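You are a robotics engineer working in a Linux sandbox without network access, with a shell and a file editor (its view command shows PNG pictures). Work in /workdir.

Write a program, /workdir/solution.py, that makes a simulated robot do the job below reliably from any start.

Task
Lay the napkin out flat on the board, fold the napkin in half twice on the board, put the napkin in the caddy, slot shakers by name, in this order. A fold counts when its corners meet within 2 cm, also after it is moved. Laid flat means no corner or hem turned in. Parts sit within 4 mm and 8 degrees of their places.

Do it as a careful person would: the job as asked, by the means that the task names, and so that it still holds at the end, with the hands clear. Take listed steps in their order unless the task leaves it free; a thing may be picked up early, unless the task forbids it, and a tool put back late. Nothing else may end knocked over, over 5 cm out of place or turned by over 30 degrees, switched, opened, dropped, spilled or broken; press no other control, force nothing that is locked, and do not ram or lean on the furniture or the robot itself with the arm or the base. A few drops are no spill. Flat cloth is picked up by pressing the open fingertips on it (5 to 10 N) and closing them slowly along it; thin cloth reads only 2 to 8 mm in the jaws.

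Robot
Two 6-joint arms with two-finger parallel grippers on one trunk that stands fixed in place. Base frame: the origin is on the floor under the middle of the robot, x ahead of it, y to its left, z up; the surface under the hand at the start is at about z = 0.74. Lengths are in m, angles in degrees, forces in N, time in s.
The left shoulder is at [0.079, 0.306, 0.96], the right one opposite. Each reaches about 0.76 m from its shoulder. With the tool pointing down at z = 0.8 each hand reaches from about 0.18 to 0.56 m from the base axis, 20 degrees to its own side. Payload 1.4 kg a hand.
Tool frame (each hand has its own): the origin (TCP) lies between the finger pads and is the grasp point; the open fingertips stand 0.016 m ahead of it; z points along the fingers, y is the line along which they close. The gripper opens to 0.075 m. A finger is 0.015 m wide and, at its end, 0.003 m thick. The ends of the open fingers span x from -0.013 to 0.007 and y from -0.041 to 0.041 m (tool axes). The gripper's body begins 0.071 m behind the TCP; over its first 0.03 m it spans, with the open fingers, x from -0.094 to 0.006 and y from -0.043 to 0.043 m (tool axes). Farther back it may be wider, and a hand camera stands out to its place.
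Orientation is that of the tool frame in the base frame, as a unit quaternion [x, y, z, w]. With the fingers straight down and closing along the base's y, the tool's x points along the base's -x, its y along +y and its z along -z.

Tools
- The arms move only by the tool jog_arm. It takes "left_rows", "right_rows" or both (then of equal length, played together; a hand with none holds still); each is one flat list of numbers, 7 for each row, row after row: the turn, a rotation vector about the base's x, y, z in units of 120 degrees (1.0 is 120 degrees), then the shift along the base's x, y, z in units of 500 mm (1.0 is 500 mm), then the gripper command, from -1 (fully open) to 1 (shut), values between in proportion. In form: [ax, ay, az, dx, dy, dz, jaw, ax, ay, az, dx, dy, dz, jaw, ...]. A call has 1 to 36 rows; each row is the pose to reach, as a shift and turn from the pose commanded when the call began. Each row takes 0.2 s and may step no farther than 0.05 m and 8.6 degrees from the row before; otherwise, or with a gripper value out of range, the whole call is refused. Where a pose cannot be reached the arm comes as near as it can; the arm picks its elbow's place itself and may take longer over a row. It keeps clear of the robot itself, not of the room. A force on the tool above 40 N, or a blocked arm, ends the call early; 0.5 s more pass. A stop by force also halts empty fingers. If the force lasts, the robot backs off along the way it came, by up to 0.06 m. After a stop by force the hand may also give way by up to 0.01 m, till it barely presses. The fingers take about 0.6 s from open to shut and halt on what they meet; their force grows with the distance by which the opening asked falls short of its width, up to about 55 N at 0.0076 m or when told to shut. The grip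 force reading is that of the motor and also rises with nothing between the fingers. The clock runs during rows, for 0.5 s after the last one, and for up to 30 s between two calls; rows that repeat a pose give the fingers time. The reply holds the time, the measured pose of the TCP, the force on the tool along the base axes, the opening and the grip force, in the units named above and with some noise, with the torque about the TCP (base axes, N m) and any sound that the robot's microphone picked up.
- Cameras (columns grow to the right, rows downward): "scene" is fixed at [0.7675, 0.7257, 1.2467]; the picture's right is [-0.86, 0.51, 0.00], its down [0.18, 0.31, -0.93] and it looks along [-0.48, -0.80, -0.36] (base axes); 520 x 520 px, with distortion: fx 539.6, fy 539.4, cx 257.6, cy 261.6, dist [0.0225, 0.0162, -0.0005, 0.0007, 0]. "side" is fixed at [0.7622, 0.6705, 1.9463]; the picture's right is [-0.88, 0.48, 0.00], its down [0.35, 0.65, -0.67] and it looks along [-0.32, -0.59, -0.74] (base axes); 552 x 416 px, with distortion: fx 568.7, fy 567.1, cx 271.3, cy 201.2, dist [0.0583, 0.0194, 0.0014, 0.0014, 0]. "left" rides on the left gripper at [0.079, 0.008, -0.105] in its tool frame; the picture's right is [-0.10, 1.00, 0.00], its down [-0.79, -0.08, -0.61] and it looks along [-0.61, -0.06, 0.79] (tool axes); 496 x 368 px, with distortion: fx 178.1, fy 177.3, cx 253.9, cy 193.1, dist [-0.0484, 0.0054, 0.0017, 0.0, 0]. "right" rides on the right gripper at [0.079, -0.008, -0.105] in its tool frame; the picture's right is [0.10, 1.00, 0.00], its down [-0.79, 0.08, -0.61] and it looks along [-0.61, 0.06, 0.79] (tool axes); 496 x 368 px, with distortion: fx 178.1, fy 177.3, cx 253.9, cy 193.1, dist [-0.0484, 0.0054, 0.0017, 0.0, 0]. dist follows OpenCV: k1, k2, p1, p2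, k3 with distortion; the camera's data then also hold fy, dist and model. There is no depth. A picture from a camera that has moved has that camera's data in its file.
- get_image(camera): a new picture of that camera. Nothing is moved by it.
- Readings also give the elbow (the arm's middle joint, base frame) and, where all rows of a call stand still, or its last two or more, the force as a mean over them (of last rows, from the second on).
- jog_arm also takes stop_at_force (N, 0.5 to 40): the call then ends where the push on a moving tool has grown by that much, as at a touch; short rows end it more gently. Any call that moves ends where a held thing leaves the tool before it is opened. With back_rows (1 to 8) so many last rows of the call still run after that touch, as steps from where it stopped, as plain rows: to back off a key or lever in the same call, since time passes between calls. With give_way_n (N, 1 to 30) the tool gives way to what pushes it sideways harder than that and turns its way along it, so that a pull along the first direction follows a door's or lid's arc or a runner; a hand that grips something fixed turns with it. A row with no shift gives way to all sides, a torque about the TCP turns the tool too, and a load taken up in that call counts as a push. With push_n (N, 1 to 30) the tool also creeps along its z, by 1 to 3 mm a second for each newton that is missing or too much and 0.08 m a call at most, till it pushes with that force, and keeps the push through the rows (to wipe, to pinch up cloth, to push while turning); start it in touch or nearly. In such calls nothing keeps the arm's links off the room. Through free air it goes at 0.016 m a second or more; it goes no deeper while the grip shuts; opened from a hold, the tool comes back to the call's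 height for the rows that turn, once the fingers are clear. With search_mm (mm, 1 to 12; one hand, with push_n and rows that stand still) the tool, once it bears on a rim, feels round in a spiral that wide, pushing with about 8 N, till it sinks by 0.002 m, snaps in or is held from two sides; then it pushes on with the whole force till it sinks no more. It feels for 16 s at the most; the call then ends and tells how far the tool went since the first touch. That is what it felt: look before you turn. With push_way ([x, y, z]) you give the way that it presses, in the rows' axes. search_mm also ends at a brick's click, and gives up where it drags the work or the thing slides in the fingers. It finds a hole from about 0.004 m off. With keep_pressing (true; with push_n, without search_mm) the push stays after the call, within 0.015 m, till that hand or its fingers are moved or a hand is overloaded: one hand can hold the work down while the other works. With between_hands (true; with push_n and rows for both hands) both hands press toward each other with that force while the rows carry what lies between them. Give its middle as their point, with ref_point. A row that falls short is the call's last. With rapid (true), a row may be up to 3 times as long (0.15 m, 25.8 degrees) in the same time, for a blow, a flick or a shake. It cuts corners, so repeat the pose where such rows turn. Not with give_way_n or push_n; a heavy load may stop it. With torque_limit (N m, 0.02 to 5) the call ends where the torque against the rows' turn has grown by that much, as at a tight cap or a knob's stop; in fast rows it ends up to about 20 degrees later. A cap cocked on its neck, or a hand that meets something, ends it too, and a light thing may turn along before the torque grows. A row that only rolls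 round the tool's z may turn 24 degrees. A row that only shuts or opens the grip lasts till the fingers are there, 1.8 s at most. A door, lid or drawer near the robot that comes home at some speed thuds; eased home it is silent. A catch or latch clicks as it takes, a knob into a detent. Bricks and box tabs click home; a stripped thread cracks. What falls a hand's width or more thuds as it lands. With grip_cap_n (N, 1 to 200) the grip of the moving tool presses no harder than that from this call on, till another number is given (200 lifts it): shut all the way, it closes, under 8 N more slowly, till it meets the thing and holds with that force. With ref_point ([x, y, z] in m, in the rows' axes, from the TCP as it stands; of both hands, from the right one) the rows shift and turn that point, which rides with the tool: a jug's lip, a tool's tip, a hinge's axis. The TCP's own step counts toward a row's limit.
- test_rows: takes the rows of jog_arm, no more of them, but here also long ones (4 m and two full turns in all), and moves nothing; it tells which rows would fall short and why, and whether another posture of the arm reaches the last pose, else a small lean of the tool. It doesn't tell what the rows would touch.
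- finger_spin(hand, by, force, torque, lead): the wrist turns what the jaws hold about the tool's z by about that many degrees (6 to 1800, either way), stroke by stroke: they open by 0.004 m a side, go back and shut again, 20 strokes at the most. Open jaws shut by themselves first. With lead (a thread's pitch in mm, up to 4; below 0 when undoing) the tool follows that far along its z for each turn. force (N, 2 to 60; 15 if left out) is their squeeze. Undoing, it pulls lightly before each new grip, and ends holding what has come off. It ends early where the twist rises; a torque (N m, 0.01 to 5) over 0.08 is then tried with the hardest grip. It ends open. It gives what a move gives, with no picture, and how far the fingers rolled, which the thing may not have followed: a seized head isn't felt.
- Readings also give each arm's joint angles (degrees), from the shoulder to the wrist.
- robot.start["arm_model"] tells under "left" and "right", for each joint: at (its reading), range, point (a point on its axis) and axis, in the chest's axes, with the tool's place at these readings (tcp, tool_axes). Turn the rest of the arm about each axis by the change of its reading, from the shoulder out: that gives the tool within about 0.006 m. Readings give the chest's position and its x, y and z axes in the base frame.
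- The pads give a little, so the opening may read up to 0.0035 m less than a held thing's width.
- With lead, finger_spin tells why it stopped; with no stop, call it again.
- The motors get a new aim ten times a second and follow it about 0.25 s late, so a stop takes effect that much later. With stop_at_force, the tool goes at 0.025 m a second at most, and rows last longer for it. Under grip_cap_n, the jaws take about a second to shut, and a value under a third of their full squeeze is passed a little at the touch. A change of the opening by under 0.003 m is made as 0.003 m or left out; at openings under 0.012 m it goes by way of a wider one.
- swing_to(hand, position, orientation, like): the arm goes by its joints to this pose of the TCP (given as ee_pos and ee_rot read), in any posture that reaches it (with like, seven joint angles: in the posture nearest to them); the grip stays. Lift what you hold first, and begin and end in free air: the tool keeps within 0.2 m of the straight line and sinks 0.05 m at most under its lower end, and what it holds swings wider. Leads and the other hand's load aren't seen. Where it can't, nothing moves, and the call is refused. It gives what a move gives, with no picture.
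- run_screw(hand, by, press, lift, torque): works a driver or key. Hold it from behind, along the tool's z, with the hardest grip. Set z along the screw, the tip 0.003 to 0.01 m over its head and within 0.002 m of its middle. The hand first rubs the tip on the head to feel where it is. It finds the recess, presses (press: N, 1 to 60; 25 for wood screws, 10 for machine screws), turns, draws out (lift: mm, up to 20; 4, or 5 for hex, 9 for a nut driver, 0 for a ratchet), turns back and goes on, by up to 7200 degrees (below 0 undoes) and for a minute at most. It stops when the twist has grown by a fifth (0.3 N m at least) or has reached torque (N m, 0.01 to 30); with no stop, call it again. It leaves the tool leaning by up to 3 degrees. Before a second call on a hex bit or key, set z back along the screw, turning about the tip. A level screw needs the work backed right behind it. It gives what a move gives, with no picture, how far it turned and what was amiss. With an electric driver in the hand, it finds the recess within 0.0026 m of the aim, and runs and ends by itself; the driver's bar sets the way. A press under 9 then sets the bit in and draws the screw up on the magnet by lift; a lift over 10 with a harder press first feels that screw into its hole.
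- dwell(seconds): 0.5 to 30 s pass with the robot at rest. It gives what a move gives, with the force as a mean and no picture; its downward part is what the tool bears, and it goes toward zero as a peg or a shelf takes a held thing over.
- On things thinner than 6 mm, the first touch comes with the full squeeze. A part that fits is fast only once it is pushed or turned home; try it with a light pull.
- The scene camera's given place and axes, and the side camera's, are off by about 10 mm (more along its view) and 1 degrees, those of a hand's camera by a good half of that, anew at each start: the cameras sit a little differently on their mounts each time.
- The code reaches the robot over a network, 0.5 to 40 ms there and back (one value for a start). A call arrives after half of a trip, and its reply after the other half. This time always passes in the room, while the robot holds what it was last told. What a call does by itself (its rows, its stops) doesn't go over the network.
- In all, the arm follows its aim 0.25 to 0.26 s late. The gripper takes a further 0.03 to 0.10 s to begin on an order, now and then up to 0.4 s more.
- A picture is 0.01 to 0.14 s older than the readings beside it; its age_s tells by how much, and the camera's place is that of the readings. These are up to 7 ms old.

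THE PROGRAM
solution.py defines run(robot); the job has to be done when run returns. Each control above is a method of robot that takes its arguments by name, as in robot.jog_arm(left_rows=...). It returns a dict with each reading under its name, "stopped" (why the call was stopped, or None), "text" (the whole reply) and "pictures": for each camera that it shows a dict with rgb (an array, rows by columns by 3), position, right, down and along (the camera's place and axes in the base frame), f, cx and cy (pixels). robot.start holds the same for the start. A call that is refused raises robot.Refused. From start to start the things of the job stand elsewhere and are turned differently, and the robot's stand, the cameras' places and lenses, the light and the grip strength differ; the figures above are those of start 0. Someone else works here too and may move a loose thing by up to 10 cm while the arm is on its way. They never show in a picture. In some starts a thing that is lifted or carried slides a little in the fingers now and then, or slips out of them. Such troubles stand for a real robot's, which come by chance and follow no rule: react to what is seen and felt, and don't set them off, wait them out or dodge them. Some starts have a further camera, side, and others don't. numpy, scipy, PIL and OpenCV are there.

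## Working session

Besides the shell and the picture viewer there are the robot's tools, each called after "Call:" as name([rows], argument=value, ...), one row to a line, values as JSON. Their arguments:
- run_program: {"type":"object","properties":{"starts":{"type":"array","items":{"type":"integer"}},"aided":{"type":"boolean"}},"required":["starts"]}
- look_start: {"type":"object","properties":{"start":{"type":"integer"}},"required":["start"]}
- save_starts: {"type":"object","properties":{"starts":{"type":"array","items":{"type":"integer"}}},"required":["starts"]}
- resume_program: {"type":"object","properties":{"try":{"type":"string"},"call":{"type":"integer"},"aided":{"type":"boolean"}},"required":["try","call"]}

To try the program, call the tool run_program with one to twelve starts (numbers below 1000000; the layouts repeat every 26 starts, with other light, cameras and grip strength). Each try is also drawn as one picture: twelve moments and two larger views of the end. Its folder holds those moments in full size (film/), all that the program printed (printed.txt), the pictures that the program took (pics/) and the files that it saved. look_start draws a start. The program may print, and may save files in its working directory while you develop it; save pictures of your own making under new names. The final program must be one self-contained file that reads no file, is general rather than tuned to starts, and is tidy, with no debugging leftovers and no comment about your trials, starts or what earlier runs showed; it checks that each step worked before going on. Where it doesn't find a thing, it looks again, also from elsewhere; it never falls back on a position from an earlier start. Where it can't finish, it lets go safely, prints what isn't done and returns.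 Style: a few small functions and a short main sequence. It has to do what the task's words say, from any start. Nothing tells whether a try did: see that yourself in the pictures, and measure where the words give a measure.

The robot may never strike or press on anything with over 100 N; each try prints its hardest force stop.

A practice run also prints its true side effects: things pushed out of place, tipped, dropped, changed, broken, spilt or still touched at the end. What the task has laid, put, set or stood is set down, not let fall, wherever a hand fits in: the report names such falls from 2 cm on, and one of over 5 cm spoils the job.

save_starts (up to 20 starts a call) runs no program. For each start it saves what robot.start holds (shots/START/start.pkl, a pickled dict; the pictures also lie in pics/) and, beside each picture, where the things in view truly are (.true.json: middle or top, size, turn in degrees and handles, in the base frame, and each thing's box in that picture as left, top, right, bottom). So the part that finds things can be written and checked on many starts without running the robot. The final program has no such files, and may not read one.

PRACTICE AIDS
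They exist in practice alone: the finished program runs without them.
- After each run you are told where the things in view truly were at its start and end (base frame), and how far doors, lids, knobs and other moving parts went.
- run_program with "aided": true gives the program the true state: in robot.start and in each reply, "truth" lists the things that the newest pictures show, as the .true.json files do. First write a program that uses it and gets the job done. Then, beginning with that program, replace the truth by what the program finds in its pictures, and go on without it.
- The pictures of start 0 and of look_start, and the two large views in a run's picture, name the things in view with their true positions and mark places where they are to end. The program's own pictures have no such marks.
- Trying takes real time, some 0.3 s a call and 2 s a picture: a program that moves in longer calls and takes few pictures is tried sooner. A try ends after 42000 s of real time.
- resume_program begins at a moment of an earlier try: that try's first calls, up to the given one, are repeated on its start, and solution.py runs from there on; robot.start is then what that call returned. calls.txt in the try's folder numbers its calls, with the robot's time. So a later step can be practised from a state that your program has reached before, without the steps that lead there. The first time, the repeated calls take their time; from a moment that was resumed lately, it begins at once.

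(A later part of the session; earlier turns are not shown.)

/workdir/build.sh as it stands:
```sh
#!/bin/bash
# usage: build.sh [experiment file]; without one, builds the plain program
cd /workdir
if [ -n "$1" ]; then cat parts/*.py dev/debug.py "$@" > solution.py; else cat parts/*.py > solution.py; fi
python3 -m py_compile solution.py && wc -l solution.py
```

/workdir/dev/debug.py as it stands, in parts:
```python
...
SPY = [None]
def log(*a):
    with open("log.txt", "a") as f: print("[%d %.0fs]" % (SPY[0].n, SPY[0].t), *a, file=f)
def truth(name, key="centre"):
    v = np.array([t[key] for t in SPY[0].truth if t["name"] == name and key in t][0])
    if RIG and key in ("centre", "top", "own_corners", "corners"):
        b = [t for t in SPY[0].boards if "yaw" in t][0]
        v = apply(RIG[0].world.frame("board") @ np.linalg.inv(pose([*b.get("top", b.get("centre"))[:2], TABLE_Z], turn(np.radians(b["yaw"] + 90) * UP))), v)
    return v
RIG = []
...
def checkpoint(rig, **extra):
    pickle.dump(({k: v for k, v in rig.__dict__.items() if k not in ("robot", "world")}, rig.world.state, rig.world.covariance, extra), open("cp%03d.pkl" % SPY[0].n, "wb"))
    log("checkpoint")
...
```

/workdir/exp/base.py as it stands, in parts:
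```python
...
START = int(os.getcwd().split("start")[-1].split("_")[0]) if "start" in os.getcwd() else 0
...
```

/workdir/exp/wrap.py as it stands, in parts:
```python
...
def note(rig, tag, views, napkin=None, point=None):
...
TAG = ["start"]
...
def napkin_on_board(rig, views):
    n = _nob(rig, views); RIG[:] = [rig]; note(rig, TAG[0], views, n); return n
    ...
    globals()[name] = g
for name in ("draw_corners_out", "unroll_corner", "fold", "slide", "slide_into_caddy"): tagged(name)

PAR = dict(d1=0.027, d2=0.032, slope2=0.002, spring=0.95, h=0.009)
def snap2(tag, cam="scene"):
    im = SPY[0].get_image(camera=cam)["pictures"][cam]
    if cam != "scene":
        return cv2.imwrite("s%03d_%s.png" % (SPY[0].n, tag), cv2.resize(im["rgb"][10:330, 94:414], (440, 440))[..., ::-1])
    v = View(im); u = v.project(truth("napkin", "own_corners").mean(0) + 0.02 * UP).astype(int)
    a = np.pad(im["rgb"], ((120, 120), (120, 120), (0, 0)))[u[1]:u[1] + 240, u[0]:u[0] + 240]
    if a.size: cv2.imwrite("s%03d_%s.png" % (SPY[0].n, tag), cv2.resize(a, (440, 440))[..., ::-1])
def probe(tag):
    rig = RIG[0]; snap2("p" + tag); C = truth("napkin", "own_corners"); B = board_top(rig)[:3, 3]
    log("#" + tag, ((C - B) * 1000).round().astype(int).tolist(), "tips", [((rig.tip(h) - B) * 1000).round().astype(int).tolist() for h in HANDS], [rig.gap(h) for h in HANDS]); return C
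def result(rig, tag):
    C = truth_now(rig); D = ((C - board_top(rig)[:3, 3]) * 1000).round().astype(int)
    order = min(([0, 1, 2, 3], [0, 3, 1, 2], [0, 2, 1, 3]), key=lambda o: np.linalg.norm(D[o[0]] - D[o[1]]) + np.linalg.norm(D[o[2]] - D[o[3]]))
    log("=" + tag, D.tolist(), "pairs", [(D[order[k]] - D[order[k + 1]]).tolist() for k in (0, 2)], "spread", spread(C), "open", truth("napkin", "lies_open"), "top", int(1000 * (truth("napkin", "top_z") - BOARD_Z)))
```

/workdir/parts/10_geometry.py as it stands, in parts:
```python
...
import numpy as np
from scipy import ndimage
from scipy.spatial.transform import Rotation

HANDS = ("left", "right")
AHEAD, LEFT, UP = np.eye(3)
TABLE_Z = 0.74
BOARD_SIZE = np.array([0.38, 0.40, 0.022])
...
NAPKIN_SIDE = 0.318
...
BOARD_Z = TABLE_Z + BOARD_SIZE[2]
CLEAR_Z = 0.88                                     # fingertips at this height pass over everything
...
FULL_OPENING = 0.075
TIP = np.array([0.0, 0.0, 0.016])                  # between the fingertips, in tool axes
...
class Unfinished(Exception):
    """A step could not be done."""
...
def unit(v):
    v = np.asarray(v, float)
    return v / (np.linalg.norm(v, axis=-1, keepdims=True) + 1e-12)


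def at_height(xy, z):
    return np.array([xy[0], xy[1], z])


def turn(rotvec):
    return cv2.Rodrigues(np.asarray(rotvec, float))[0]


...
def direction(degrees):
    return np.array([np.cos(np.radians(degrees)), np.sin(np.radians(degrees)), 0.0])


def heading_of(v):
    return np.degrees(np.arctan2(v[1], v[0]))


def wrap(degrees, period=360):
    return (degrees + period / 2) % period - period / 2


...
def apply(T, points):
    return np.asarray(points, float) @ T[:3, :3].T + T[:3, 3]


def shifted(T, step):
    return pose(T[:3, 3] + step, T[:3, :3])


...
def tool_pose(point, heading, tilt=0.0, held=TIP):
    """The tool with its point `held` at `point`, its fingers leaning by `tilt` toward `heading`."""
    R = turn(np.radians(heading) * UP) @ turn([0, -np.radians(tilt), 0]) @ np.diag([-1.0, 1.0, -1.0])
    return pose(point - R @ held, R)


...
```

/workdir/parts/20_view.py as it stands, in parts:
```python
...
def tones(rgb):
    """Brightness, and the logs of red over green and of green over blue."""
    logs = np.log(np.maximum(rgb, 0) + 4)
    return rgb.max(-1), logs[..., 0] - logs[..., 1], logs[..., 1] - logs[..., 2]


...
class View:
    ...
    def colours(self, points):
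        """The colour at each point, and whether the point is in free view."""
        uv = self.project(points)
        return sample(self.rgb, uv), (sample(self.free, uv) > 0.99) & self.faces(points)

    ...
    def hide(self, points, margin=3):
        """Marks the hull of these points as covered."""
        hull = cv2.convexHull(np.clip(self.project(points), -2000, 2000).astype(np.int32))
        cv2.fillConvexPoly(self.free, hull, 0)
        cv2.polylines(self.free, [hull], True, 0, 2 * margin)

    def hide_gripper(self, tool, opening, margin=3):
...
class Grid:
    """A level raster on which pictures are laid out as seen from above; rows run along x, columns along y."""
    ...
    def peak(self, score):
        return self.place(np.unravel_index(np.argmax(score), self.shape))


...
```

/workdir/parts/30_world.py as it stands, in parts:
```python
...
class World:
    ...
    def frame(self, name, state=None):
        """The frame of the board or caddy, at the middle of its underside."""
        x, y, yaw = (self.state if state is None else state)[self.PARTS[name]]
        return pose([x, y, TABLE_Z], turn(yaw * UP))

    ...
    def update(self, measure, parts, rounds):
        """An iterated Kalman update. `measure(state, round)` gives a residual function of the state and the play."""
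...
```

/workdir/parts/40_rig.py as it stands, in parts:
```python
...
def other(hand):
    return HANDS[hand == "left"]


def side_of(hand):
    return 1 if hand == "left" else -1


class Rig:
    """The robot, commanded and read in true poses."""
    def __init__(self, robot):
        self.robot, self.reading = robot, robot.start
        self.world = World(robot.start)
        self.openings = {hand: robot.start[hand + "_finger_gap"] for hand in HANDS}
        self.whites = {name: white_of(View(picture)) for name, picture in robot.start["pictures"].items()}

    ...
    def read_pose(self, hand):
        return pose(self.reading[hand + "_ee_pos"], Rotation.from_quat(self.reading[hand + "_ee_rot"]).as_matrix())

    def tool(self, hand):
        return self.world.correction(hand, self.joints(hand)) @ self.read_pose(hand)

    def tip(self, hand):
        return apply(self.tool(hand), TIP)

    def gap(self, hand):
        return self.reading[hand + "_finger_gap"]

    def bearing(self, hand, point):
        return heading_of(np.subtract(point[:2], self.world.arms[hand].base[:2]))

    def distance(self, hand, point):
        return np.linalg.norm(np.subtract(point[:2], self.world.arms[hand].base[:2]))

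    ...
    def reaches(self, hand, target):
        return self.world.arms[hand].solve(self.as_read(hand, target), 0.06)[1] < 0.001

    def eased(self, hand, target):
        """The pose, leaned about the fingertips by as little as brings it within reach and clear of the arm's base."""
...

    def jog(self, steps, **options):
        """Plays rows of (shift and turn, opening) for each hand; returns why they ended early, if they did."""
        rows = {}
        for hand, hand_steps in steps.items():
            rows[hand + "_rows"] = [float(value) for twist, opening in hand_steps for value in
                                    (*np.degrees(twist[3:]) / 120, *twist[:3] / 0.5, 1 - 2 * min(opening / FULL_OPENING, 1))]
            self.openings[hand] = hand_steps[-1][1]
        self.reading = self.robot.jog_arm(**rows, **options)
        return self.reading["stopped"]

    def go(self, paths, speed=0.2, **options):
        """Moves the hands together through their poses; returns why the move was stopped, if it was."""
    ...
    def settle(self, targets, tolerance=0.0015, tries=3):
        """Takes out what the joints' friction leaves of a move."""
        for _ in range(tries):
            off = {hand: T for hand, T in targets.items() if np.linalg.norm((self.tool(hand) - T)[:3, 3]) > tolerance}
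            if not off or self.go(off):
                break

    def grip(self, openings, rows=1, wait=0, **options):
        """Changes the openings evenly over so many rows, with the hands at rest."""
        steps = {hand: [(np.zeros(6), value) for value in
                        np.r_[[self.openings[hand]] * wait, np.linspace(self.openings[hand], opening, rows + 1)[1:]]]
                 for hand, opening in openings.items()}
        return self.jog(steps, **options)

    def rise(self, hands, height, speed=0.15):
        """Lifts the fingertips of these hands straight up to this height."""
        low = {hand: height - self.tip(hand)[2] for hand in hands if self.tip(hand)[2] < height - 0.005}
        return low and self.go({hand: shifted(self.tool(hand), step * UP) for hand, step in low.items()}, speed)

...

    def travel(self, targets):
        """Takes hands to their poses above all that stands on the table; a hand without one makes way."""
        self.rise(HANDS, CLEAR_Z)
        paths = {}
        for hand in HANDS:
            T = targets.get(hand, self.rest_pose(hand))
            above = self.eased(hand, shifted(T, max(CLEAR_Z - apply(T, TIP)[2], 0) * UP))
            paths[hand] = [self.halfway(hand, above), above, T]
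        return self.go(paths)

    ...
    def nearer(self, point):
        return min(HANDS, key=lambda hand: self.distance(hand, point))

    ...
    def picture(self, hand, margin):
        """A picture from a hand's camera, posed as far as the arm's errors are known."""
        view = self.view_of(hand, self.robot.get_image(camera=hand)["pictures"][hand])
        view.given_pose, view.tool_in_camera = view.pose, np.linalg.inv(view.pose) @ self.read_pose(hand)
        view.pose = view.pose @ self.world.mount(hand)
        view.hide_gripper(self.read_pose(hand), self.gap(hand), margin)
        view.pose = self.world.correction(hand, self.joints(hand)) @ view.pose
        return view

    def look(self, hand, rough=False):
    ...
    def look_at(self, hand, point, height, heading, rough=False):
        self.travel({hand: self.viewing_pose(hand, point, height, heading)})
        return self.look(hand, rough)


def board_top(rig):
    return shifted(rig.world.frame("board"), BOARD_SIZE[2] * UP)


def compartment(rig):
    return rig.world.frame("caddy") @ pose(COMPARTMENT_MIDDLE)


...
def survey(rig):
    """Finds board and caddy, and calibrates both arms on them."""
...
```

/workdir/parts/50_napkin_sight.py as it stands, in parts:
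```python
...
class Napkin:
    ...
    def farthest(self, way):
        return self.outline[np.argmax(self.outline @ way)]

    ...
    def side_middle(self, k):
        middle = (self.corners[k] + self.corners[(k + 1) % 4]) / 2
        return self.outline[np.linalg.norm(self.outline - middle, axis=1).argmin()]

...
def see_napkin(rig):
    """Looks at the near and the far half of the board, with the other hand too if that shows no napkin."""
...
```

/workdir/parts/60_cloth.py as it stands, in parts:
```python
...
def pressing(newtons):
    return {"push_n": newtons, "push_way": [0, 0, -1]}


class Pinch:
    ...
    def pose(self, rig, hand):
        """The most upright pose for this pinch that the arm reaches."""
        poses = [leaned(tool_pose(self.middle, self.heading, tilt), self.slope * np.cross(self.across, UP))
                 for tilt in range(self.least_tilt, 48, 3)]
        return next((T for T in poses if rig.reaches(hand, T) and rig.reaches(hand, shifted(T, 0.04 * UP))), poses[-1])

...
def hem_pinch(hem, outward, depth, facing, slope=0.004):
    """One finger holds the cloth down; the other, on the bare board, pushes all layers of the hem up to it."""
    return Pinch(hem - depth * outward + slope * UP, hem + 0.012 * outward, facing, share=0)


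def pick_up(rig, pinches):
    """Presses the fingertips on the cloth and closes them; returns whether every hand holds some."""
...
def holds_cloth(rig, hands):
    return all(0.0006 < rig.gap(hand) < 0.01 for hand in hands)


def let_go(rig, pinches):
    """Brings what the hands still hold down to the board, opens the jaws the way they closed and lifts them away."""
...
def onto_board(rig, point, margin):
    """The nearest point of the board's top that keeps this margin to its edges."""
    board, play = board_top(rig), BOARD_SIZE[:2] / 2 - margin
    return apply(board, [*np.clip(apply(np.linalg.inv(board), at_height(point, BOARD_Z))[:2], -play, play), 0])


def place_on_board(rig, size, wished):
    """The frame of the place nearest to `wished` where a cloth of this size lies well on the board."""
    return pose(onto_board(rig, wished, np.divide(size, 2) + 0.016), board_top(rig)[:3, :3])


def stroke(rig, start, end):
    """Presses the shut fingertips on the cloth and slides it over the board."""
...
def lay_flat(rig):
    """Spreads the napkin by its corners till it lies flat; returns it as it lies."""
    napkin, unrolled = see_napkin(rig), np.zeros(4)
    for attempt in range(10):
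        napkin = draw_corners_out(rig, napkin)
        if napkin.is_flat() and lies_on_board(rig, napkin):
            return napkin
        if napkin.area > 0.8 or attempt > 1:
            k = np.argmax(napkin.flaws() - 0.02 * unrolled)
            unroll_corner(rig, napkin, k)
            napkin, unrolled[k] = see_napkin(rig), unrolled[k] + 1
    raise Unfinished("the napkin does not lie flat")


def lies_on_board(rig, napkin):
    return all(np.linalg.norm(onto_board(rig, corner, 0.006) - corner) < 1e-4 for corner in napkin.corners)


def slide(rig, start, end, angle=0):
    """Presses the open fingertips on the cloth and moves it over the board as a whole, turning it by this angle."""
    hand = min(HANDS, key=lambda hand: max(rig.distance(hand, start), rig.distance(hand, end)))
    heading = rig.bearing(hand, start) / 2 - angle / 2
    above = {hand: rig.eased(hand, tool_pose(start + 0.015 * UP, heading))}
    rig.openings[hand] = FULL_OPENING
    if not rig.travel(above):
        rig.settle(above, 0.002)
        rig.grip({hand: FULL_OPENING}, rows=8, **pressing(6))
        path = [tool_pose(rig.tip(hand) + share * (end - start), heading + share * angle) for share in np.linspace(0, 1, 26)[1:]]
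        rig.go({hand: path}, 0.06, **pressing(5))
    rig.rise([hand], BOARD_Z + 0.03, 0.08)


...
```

View /workdir/tmp/m.png

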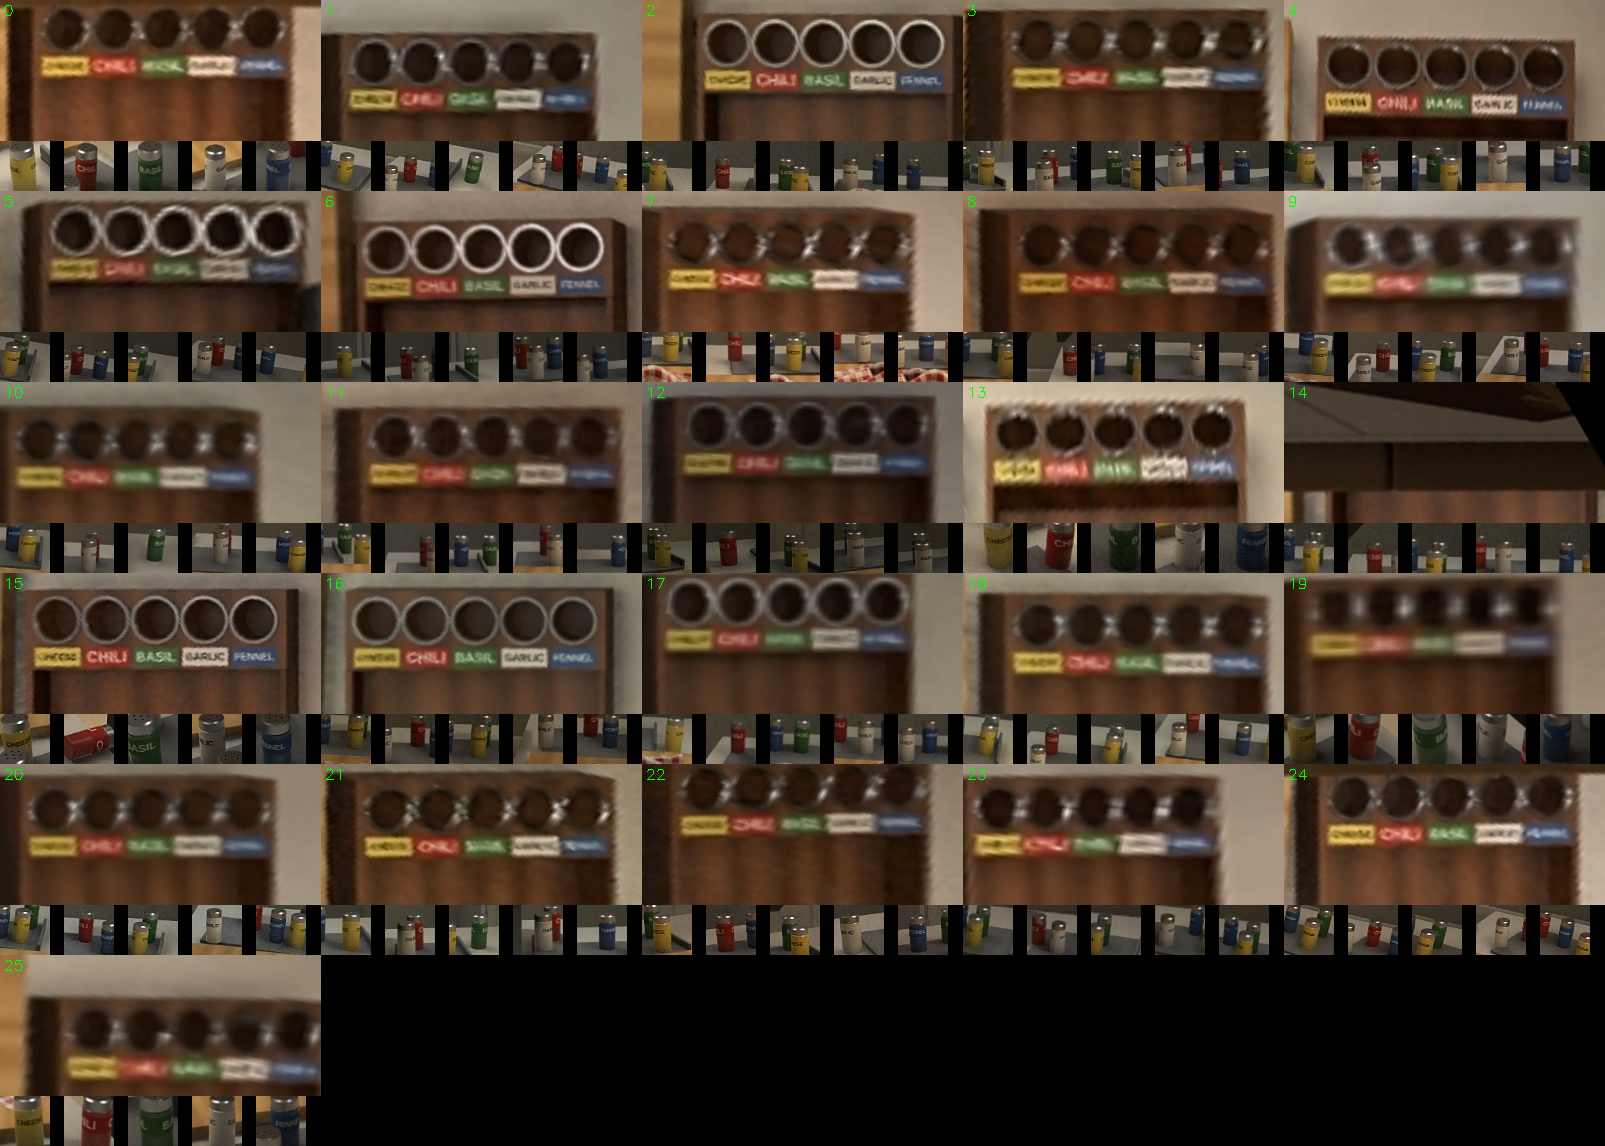

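```bash
cd /workdir; cp parts/60_cloth.py tmp/60_cloth_v3.py; python3 - <<'E'
s=open('parts/60_cloth.py').read()
s=s[:s.index("def slide(rig")]+'''# ---------------------------------------------------------------- folding

HEM_X = 0.255                                      # a hem nearer to the robot than this is hard to pinch


def push_away(rig, napkin):
    """Slides the flat napkin till both hands have room at its near hem; returns it as it lies."""
    for _ in range(3):
        short = HEM_X - napkin.corners[1:3, 0].min()
        if short < 0.01:
            break
        start = onto_board(rig, napkin.side_middle(3) - 0.07 * AHEAD, short + 0.03)
        stroke(rig, start, start + (short + 0.01) * AHEAD)
        napkin = see_napkin(rig)
    return napkin


def slide(rig, start, end, angle=0):
    """Presses the open fingertips on folded cloth and moves it as a whole, turning it by this angle."""
    hand = min(HANDS, key=lambda hand: max(rig.distance(hand, start), rig.distance(hand, end)))
    heading = rig.bearing(hand, start) / 2 - angle / 2
    above = {hand: rig.eased(hand, tool_pose(start + 0.015 * UP, heading))}
    rig.openings[hand] = FULL_OPENING
    if not rig.travel(above):
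        rig.settle(above, 0.002)
        rig.grip({hand: FULL_OPENING}, rows=8, **pressing(6))
        path = [tool_pose(rig.tip(hand) + share * (end - start), heading + share * angle) for share in np.linspace(0, 1, 26)[1:]]
        rig.go({hand: path}, 0.06, **pressing(5))
    rig.rise([hand], BOARD_Z + 0.035, 0.08)


def fold_place(rig, width):
    """Where the middle of the near hem lies best for a fold: on the board, as straight ahead of the robot as may be."""
    x, y = place_on_board(rig, (0.05, width + 0.01), (0, 0))[:2, 3]
    return np.array([max(x, 0.3), y, BOARD_Z])


def turn_strip(rig, strip):
    """Turns the once folded napkin clockwise till one end faces the robot; returns it as it lies."""
    for _ in range(5):
        goal = fold_place(rig, NAPKIN_SIDE / 2) + (NAPKIN_SIDE / 2 - 0.02) * AHEAD
        angle, hem = wrap(60 - strip.axis, 180) - 60, strip.corners[1:3]
        if abs(angle) < 10 and abs(strip.middle - goal)[1] < 0.03 and hem[:, 0].min() > HEM_X and all_on_board(rig, hem, 0.012):
            break
        slide(rig, strip.middle, goal, np.clip(1.4 * angle, -120, 120))
        strip = see_napkin(rig)
    return strip


def hem_frame(corners):
    """The frame of a near hem, from its left and right corner."""
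    left, right = corners["left"], corners["right"]
    return pose((left + right) / 2, turn(np.radians(heading_of(left - right) - 90) * UP))


def corner_pinch(rig, hand, corner, hem, narrow):
    """A pinch of a near corner. Hands that work close together pinch square to the hem and lean apart."""
    side = side_of(hand)
    if narrow or rig.distance(hand, corner) > 0.49:
        facing = -90 * side if narrow else rig.bearing(hand, corner)
        pinch = hem_pinch(corner - 0.012 * side * hem[:3, 1], -hem[:3, 0], PAR["d2"], facing, PAR["slope2"] * narrow)
    else:
        pinch = hem_pinch(corner, hem[:3, :3] @ direction(180 - 45 * side), PAR["d1"], rig.bearing(hand, corner), 0)
    pinch.least_tilt = 24 * narrow
    return pinch


def lower_corners(rig):
    """The near corners of the half that lies on the board, each seen by the hand above it."""
    seen = {hand: napkin_on_board(rig, [rig.look(hand)]) for hand in HANDS}
    return all(seen.values()) and {hand: napkin.farthest(direction(135 * side_of(hand))) for hand, napkin in seen.items()}


def drape(rig, grips, width):
    """Lets the cloth hang from the hands, lays its lower half on the board and brings the held hem half way back."""
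    place = fold_place(rig, width)
    paths = {hand: [shifted(rig.tool(hand), [0.04, 0, 0.15])] + [shifted(T, place + [x, 0, z]) for x, z in PAR["path"]]
             for hand, T in grips.items()}
    return not rig.go(paths, 0.1) and holds_cloth(rig, HANDS)


def lay_on_lower_corners(rig, grips, corners):
    """Lowers the held corners onto the ones that lie on the board, in steps, looking at those before each."""
    width = np.linalg.norm(corners["left"] - corners["right"])
    for step in ([0.008, 0, 0.05], [0, 0, PAR["h"]], [0, 0, PAR["h"]]):
        below = lower_corners(rig); probe("step")
        if not below:
            return
        hem = hem_frame(below)
        if width < 0.2:
            below["right"] = below["left"] - width * hem[:3, 1]
        targets = {hand: pose(below[hand] + step, hem[:3, :3]) @ shifted(T, -corners[hand]) for hand, T in grips.items()}
        rig.go(targets, 0.06)
    rig.settle(targets); probe("placed")


def fold(rig, napkin, width):
    """Lifts the cloth by its near corners, drapes it and lays these corners on the other two."""
    corners = {"left": napkin.corners[1], "right": napkin.corners[2]}
    hem = hem_frame(corners)
    pinches = {hand: corner_pinch(rig, hand, corner, hem, width < 0.2) for hand, corner in corners.items()}
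    if pick_up(rig, pinches):
        grips = {}
        for hand, pinch in pinches.items():
            corners[hand] = side_of(hand) * width / 2 * LEFT
            inset = (pinch.first - napkin.corners[1 + (hand == "right")]) @ hem[:3, :3] * [1, 1, 0]
            R = hem[:3, :3].T @ rig.tool(hand)[:3, :3]
            grips[hand] = pose(corners[hand] + PAR["spring"] * inset - R @ TIP, R)
        if drape(rig, grips, width):
            lay_on_lower_corners(rig, grips, corners)
    let_go(rig, pinches)


def draw_into_caddy(rig, napkin):
    """Draws the folded napkin by its closed corner over the rim of the caddy, low, so that it keeps its folds."""
    corner = napkin.farthest(direction(-45))
    path = apply(compartment(rig), PAR["carry"])
    hand = min(HANDS, key=lambda hand: max(rig.distance(hand, corner), rig.distance(hand, path[-1])))
    pinch = hem_pinch(corner, unit(corner - napkin.middle), 0.035, 45)
    if pick_up(rig, {hand: pinch}):
        rig.go({hand: [tool_pose(at_height(rig.tip(hand), 0.79), pinch.heading)] +
                [tool_pose(point, heading) for point, heading in zip(path, (20, 35, 45))]}, 0.08)
        probe("carried")
    rig.grip({hand: 0.04}, rows=4)
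    rig.rise([hand], CLEAR_Z, 0.1)
'''
s=s.replace('''def lies_on_board(rig, napkin):
    return all(np.linalg.norm(onto_board(rig, corner, 0.006) - corner) < 1e-4 for corner in napkin.corners)


''','')
s=s.replace("lies_on_board(rig, napkin)","all_on_board(rig, napkin.corners, 0.006)")
s=s.replace('''def place_on_board(''','''def all_on_board(rig, points, margin):
    return all(np.linalg.norm(onto_board(rig, point, margin) - point) < 1e-4 for point in points)


def place_on_board(''')
s=s.replace('''    raise Unfinished("the napkin does not lie flat")


# ---''','''    raise Unfinished("the napkin does not lie flat")


# ---''')
open('parts/60_cloth.py','w').write(s)

s=open('parts/40_rig.py').read()
s=s.replace('''        self.whites = {''','''        self.loads = {}                             # points round what a hand holds, in its tool axes
        self.whites = {''')
s=s.replace('''    def travel(self, targets):
        """Takes hands to their poses above all that stands on the table; a hand without one makes way."""
        self.rise(HANDS, CLEAR_Z)''','''    def travel(self, targets, height=CLEAR_Z):
        """Takes hands to their poses above all that stands on the table; a hand without one makes way."""
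        self.rise(HANDS, height)''')
s=s.replace("max(CLEAR_Z - apply(T, TIP)[2], 0)","max(height - apply(T, TIP)[2], 0)")
s=s.replace('''        view.hide_gripper(self.read_pose(hand), self.gap(hand), margin)
''','''        view.hide_gripper(self.read_pose(hand), self.gap(hand), margin)
        if hand in self.loads:
            view.hide(apply(self.read_pose(hand), self.loads[hand]), 8)
''')
s=s.replace('''    def jog(self, steps''','''    def allows(self, hand, target):
        """Whether the hand can take this pose without leaning."""
        return self.reaches(hand, target) and np.allclose(self.eased(hand, target), target)

    def jog(self, steps''')
open('parts/40_rig.py','w').write(s)
s=open('parts/10_geometry.py').read()
s=s.replace("from scipy import ndimage\n","from scipy import ndimage\nfrom scipy.optimize import linear_sum_assignment\n")
open('parts/10_geometry.py','w').write(s)
E
cat > parts/70_shaker_sight.py <<'E'


# ---------------------------------------------------------------- seeing the shakers

SHAKER_RADIUS, SHAKER_HEIGHT = 0.018, 0.076
CAP_HEIGHTS = TABLE_Z + SHAKER_HEIGHT + np.array([0, 0.01, BOARD_SIZE[2]])      # on the table, the stand, the board
SLOT_FEET = np.array([[0.136, y, 0.006] for y in np.linspace(0.1, -0.1, 5)])    # in the caddy's frame
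NAME_TONES = {"cheese": (0.1, 0.6), "chili": (0.45, 0.03), "basil": (-0.25, 0.25), "garlic": (0, 0), "fennel": (-0.17, -0.27)}
NAMES = list(NAME_TONES)


def name_misfits(view, points):
    """How far the colour at these points is from that of each name."""
    rgb, seen = view.colours(points)
    if seen.mean() < 0.5:
        return np.zeros(len(NAMES))
    return np.linalg.norm(np.array(list(NAME_TONES.values())) - np.median(tones(rgb[seen])[1:], axis=1), axis=1)


def body_misfits(view, top):
    """The same for the side of a standing shaker; a view from straight above counts for nothing."""
    eye = view.place - top
    points = [top + SHAKER_RADIUS * direction(heading_of(eye) + angle) - depth * UP
              for angle in range(-40, 41, 20) for depth in np.linspace(0.024, 0.07, 9)]
    return name_misfits(view, np.array(points)) * np.clip(np.linalg.norm(unit(eye)[:2]) - 0.2, 0, 0.3)


def edge_field(light, step):
    """The direction of edges, as complex numbers of the doubled angle and of a size up to one."""
    slope = [ndimage.gaussian_filter(light, 0.0008 / step, order=order) / step for order in ((1, 0), (0, 1))]
    slope = slope[0] + 1j * slope[1]
    return slope ** 2 / (np.abs(slope) ** 2 + 30 ** 2)


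def match_edges(field, pattern):
    pattern = pattern / np.abs(pattern).sum()
    return cv2.filter2D(field.real, -1, pattern.real) + cv2.filter2D(field.imag, -1, pattern.imag)


def cap_scores(view, grid, z):
    """How much each place looks like a cap: up to one for its seven holes, and up to one for its rim."""
    rgb, seen = grid.picture(view, z)
    light = np.log(rgb.mean(-1) + 8)
    spoke = Grid((0, 0), (0.04, 0.04), grid.step).xy @ [1, 1j]
    rim = match_edges(edge_field(light, grid.step), np.exp(2j * np.angle(spoke) - ((np.abs(spoke) - 0.0155) / 0.0014) ** 2))
    dots = ndimage.gaussian_filter(light, 0.0022 / grid.step) - ndimage.gaussian_filter(light, 0.0008 / grid.step)
    face, holes = np.abs(spoke) < 0.0125, 0
    for angle in range(0, 60, 6):
        places = np.r_[0, 0.0084 * np.exp(1j * np.radians(angle + np.arange(0, 360, 60)))]
        pattern = np.exp(-(np.abs(spoke[..., None] - places) / 0.0021) ** 2).sum(-1)
        pattern = face * (pattern - pattern[face].mean())
        holes = np.maximum(holes, cv2.filter2D(dots, -1, pattern / np.linalg.norm(pattern)))
    return seen * (rim + holes / np.sqrt(cv2.filter2D(dots ** 2, -1, 1.0 * face) + 1e-3))


def cap_near(view, top, least=0.85):
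    """The cap that a view shows close to this point, taken to be at the point's height."""
    grid = Grid(top, (0.1, 0.1), 0.0005)
    score = cap_scores(view, grid, top[2]) * (np.linalg.norm(grid.xy - top[:2], axis=-1) < 0.025)
    return at_height(grid.peak(score), top[2]) if score.max() > least else None


def caps_around(views, middle):
    """The rough places of all caps that these views show around a point."""
    grid, z, tops = Grid(middle, (0.6, 0.5), 0.001), CAP_HEIGHTS[1], []
    score = np.max([cap_scores(view, grid, z) for view in views], axis=0)
    while score.max() > 1.05:
        tops.append(at_height(grid.peak(score), z))
        score[np.linalg.norm(grid.xy - tops[-1][:2], axis=-1) < 0.03] = 0
    return tops


def cap_by_parallax(views, near):
    """The exact place of a cap from two views: its height is the one at which both agree."""
    tops = [cap_near(view, near) for view in views]
    if any(top is None for top in tops):
        return None
    first, second = (top + np.outer(CAP_HEIGHTS - top[2], (top - view.place) / (top - view.place)[2])
                     for top, view in zip(tops, views))
    apart = np.linalg.norm(first - second, axis=1)
    return cap_near(views[1], second[apart.argmin()]) if apart.min() < 0.006 else None


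def slot_top(rig, foot):
    return apply(rig.world.frame("caddy"), foot + SHAKER_HEIGHT * UP)


def look_at_slots(rig):
    middle = apply(rig.world.frame("caddy"), SLOT_FEET[2] + 0.04 * UP)
    hand = rig.nearer(middle)
    rig.openings[hand] = 0.0
    return [rig.look_at(hand, middle + y * LEFT, 0.94, rig.bearing(hand, middle) / 2) for y in (0.04, -0.04)]


def read_labels(rig):
    """The foot of each name's slot, in the caddy's frame."""
    views, label = look_at_slots(rig), np.array([[x, y, 0.024] for x in (-0.042, -0.037, -0.032) for y in np.linspace(-0.018, 0.018, 13)])
    misfits = np.array([sum(name_misfits(view, apply(rig.world.frame("caddy"), foot + label)) for view in views) for foot in SLOT_FEET])
    if not misfits.any(1).all():
        raise Unfinished("the labels of the slots cannot be read")
    return {NAMES[name]: SLOT_FEET[slot] for slot, name in zip(*linear_sum_assignment(misfits))}


def unslotted(rig, slots):
    """The names whose shakers are not seen standing in their slots."""
    views = look_at_slots(rig)

    def is_slotted(name, top):
        caps = [cap_near(view, top, 1.0) for view in views]
        return any(cap is not None and np.linalg.norm(cap - top) < 0.008 for cap in caps) and \
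            NAMES[sum(body_misfits(view, top) for view in views).argmin()] == name
    return [name for name, foot in slots.items() if not is_slotted(name, slot_top(rig, foot))]


def search_views(rig):
    """Pairs of views of one part of the table after another, first of the part beside the board."""
    board, caddy = board_top(rig)[:3, 3], rig.world.frame("caddy")[:3, 3]
    away = unit((board - caddy) * LEFT)
    for middle in (board + 0.32 * away, board, board + 0.5 * away, caddy, caddy - 0.25 * away):
        hand = rig.nearer(middle)
        rig.openings[hand] = 0.0
        points = [at_height(middle + x * AHEAD, 0.8) for x in (-0.13, 0.1)]
        yield middle, [rig.look_at(hand, point, 0.98, rig.bearing(hand, point) / 2) for point in points]
E
cat > parts/80_shakers.py <<'E'


# ---------------------------------------------------------------- handling the shakers

GRIP_DEPTH = 0.012                                 # how far below its top a shaker is held
CARRY_Z = 0.9


def grip_poses(rig, hand, top, tilt):
    """The poses with this tilt in which the hand can hold a standing shaker, the most direct first."""
    for offset in sorted(range(-105, 106, 15), key=abs):
        T = tool_pose(top - GRIP_DEPTH * UP, rig.bearing(hand, top) + offset, tilt, held=np.zeros(3))
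        if rig.allows(hand, T) and rig.allows(hand, shifted(T, 0.04 * UP)):
            yield T


def least_tilt(rig, hand, tops, most=54):
    """The least tilt with which the hand can hold a shaker at all these places."""
    tilts = sorted(range(-24, most + 1, 3), key=abs)
    return next((tilt for tilt in tilts if all(next(grip_poses(rig, hand, top, tilt), None) is not None for top in tops)), None)


def roomiest_grip(rig, hand, top, tilt, neighbours):
    """The pose for holding a shaker that keeps the fingers off its neighbours, or None."""
    def room(T):
        fingers = apply(T, [[-0.004, -0.032, 0], [-0.004, 0.032, 0]])
        return min([0.036] + [np.linalg.norm((finger - other_top)[:2]) for finger in fingers for other_top in neighbours])
    return max(grip_poses(rig, hand, top, tilt), key=room, default=None)


def holds_shaker(rig, hand):
    return 0.03 < rig.gap(hand) < 0.04


def clamp(rig, hand, target):
    """Lowers the open hand to this pose and shuts it; returns whether it holds a shaker."""
    if not rig.go({hand: target}, 0.08):
        rig.settle({hand: target}, 0.001)
        rig.grip({hand: 0.0}, grip_cap_n=30)
        rig.grip({hand: 0.0}, rows=3)
    return holds_shaker(rig, hand)


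def release(rig, hand):
    rig.loads.pop(hand, None)
    rig.grip({hand: 2 * SHAKER_RADIUS + 0.008})
    rig.grip({hand: 2 * SHAKER_RADIUS + 0.008}, rows=2)
    rig.rise([hand], CLEAR_Z, 0.08)


def note_load(rig, hand, top, axis):
    """Notes where the held shaker is in the hand; the jaws have centred it between them."""
    top, axis = apply(np.linalg.inv(rig.tool(hand)), top) * [1, 0, 1], unit(axis @ rig.tool(hand)[:3, :3] * [1, 0, 1])
    ring = [SHAKER_RADIUS * (np.cos(a) * LEFT + np.sin(a) * np.cross(axis, LEFT)) for a in np.arange(8) * np.pi / 4]
    rig.loads[hand] = np.r_[top - SHAKER_HEIGHT * axis + ring, top + ring]


def take_standing(rig, hand, top, tilt, neighbours):
    """Looks closely at a standing shaker and grips it; returns its name, or None if it is not in the hand."""
    target = roomiest_grip(rig, hand, top, tilt, neighbours)
    above = shifted(target, 0.055 * UP)
    aside = 0.08 * above[:3, 1] * np.sign(above[:3, 1] @ (AHEAD / 2 - top))
    rig.openings[hand] = 0.058
    rig.travel({hand: shifted(above, aside + 0.02 * UP)})
    views = [rig.look(hand)]
    rig.go({hand: above})
    views.append(rig.look(hand))
    found = cap_by_parallax(views, top)
    if found is None:
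        return None
    name = NAMES[sum(body_misfits(view, found) for view in views).argmin()]
    found += (rig.tool(hand) - views[1].tool)[:3, 3]
    rig.go({hand: shifted(target, found - top + 0.035 * UP)}, 0.1)
    if not clamp(rig, hand, shifted(target, found - top)):
        release(rig, hand)
        return None
    note_load(rig, hand, found, UP)
    return name


def held_foot(rig, hand, tool):
    return apply(tool, rig.loads[hand][:8].mean(0))


def set_down(rig, hand, target, height):
    """Carries the held shaker to this pose but for a little height; returns whether it is still in the hand."""
    rig.travel({hand: shifted(target, (height + 0.02) * UP)}, CARRY_Z)
    rig.go({hand: shifted(target, height * UP)}, 0.08)
    return holds_shaker(rig, hand)


def stand_on_board(rig, hand, target):
    if set_down(rig, hand, target, 0.008):
        rig.grip({hand: 0.0}, rows=7, **pressing(3))
    release(rig, hand)


def insert(rig, hand, target, foot):
    """Brings the held shaker over its slot by sight and lowers it in; returns whether it is seated."""
    def height():
        return held_foot(rig, hand, rig.tool(hand))[2] - TABLE_Z - foot[2]

    for _ in range(3):
        if not set_down(rig, hand, target, 0.036):
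            return False
        for _ in range(4):
            seen = held_foot(rig, hand, rig.look(hand).tool)
            miss = apply(rig.world.frame("caddy"), foot + 0.033 * UP) - seen
            aligned(rig, hand, miss)
            if np.linalg.norm(miss * [1, 1, 0.3]) < 0.001:
                break
            rig.go({hand: shifted(rig.tool(hand), miss)}, 0.05)
        rig.grip({hand: 0.0}, rows=15, **pressing(4))
        pressed(rig, hand, height())
        if height() > 0.012:
            rig.grip({hand: 0.0}, rows=15, search_mm=5, **pressing(8))
            pressed(rig, hand, height())
        if height() < 0.012:
            return True
    return False


def relay_top(rig):
    """The place on the board where one hand leaves a shaker for the other."""
    return onto_board(rig, (0.38, 0), 0.06) + SHAKER_HEIGHT * UP


def move_shaker(rig, name, top, neighbours, slots):
    """Takes a standing shaker to its slot, or to the board if no hand reaches both; returns where it is left."""
    goal, most = slot_top(rig, slots[name]), 27 if neighbours else 54
    plans = [(hand, least_tilt(rig, hand, [top, place], most))
             for place in (goal, relay_top(rig)) for hand in sorted(HANDS, key=lambda hand: rig.distance(hand, goal if place is goal else top))]
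    plans.append((rig.nearer(top), least_tilt(rig, rig.nearer(top), [top, relay_top(rig)])))
    hand, tilt = next((plan for plan in plans if plan[1] is not None), (None, None))
    name = hand and take_standing(rig, hand, top, tilt, neighbours)
    taken(rig, hand, tilt, name)
    if not name:
        return None
    goal = slot_top(rig, slots[name])
    target = roomiest_grip(rig, hand, goal, tilt, [goal + 0.05 * LEFT, goal - 0.05 * LEFT])
    if target is not None and insert(rig, hand, target, slots[name]):
        release(rig, hand)
        return name, None
    stand_on_board(rig, hand, roomiest_grip(rig, hand, relay_top(rig), tilt, neighbours))
    return name, relay_top(rig)


def find_standing(rig):
    """The name and top of the nearest shaker that stands outside the slots, and the tops around it."""
    for middle, views in search_views(rig):
        tops = [top for top in caps_around(views, middle) if min(np.linalg.norm(top - slot_top(rig, foot)) for foot in SLOT_FEET) > 0.025]
        if tops:
            tops.sort(key=lambda top: rig.distance(rig.nearer(middle), top))
            return NAMES[sum(body_misfits(view, tops[0]) for view in views).argmin()], tops[0], tops[1:]
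    return None


def slot_shakers(rig):
    slots = read_labels(rig)
    missing = set(NAMES)
    for _ in range(9):
        found = find_standing(rig)
        if not found:
            break
        moved = move_shaker(rig, *found, slots)
        if moved and moved[1] is not None:
            moved = move_shaker(rig, *moved, [], slots)
        if moved and moved[1] is None:
            missing.discard(moved[0])
        if not missing:
            break
    missing = unslotted(rig, slots)
    if missing:
        raise Unfinished("not in their slots: " + ", ".join(missing))
E
python3 - <<'E'
s=open('/workdir/exp/wrap.py').read()
s=s.replace('"slide", "slide_into_caddy")','"slide", "push_away", "draw_into_caddy")')
s=s.replace('PAR = dict(d1=0.027, d2=0.032, slope2=0.002, spring=0.95, h=0.009)','''PAR = dict(d1=0.027, d2=0.032, slope2=0.002, spring=0.9, h=0.012,
           path=[(-0.09, 0.335), (-0.065, 0.3), (0.005, 0.255), (0.13, 0.14), (0.09, 0.13), (0.04, 0.1)],
           carry=[(-0.06, 0.12, 0.049), (-0.01, 0.01, 0.034), (0.09, -0.09, 0.014)])''')
s+='''
def shaker_truth(rig):
    SPY[0].get_image(camera="scene"); return {t["name"].split()[0]: t for t in SPY[0].truth if t["name"].endswith("shaker")}
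def in_caddy(p):
    c = [t for t in SPY[0].truth + SPY[0].start.get("truth", []) if t["name"] == "caddy"][0]; o = np.array(c["top"]) + [0.036, 0, -0.006] if "top" in c else np.array(c["centre"]) - [0, 0, 0.015]
    return np.array(p) - o
def held_truth():
    S = [t for t in SPY[0].truth if t["name"].endswith("shaker")]
    t = max(S, key=lambda t: t["centre"][2]) if HELD[0] is None else ([t for t in S if t["name"].startswith(HELD[0])] or [None])[0]
    return t and (t["name"][:3], (in_caddy(t["centre"]) * 1000).round().astype(int).tolist(), t["tilt"])
HELD = [None]
def aligned(rig, hand, miss):
    if SPY[0].truth: log("  miss", (miss * 1000).round(1), "true", held_truth(), "gap", rig.gap(hand))
def pressed(rig, hand, h):
    snap2("pressed", hand)
    if SPY[0].truth: log("  pressed %.1f" % (h * 1000), "true", held_truth(), "F", rig.reading[hand + "_contact_force"])
def taken(rig, hand, tilt, name):
    HELD[0] = name; log("taken", hand, tilt, name, hand and rig.gap(hand), hand and hand in rig.loads and (rig.loads[hand][8:].mean(0) * 1000).round(1)); checkpoint(rig)
_look = Rig.look
def look(self, hand, rough=False):
    v = _look(self, hand, rough)
    if TAG[0] == "shakers":
        pickle.dump(dict(view=dict(v.__dict__, rgb=v.rgb.astype(np.float16), free=v.free.astype(np.uint8)), state=self.world.state, hand=hand, truth=SPY[0].truth, load=self.loads.get(hand)), open("v%03d.pkl" % SPY[0].n, "wb"))
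    return v
Rig.look = look
_cbp = cap_by_parallax
def cap_by_parallax(views, near):
    r = _cbp(views, near); log("  cap", None if r is None else ((r - near) * 1000).round(1), None if r is None else round(r[2], 3)); return r
def stage(rig, name, f, *a):
    try: return f(rig, *a)
    except Unfinished as e: log("UNFINISHED", name, e)
'''
open('/workdir/exp/wrap.py','w').write(s)
E
cat > exp/p4.py <<'E'
def experiment(robot):
    PAR.update(h=(0.008, 0.014, 0.02)[START % 3])
    rig = Rig(robot); survey(rig); RIG[:] = [rig]
    n = lay_flat(rig); log("FLAT", PAR["h"])
    n = push_away(rig, n); fold(rig, n, NAPKIN_SIDE); n = see_napkin(rig); result(rig, "strip")
    n = turn_strip(rig, n); result(rig, "turned"); fold(rig, n, NAPKIN_SIDE / 2); n = see_napkin(rig); result(rig, "square")
    draw_into_caddy(rig, n); TAG[0] = "shakers"
    c = compartment(rig)[:3, 3]; h = rig.nearer(c); rig.openings[h] = 0.0
    note(rig, "caddy", [rig.look_at(h, c, 0.98, rig.bearing(h, c) / 2)], None, c); result(rig, "caddy")
    log("CADDY", ((truth("napkin", "own_corners") - compartment(rig)[:3, 3]) * 1000).round().astype(int).tolist())
    stage(rig, "shakers", slot_shakers); log("END", [(k[:3], (in_caddy(t["centre"]) * 1000).round().astype(int).tolist(), t["tilt"]) for k, t in shaker_truth(rig).items()])
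E
./build.sh exp/base.py exp/wrap.py exp/p4.py
```

```text
1519 solution.py
```

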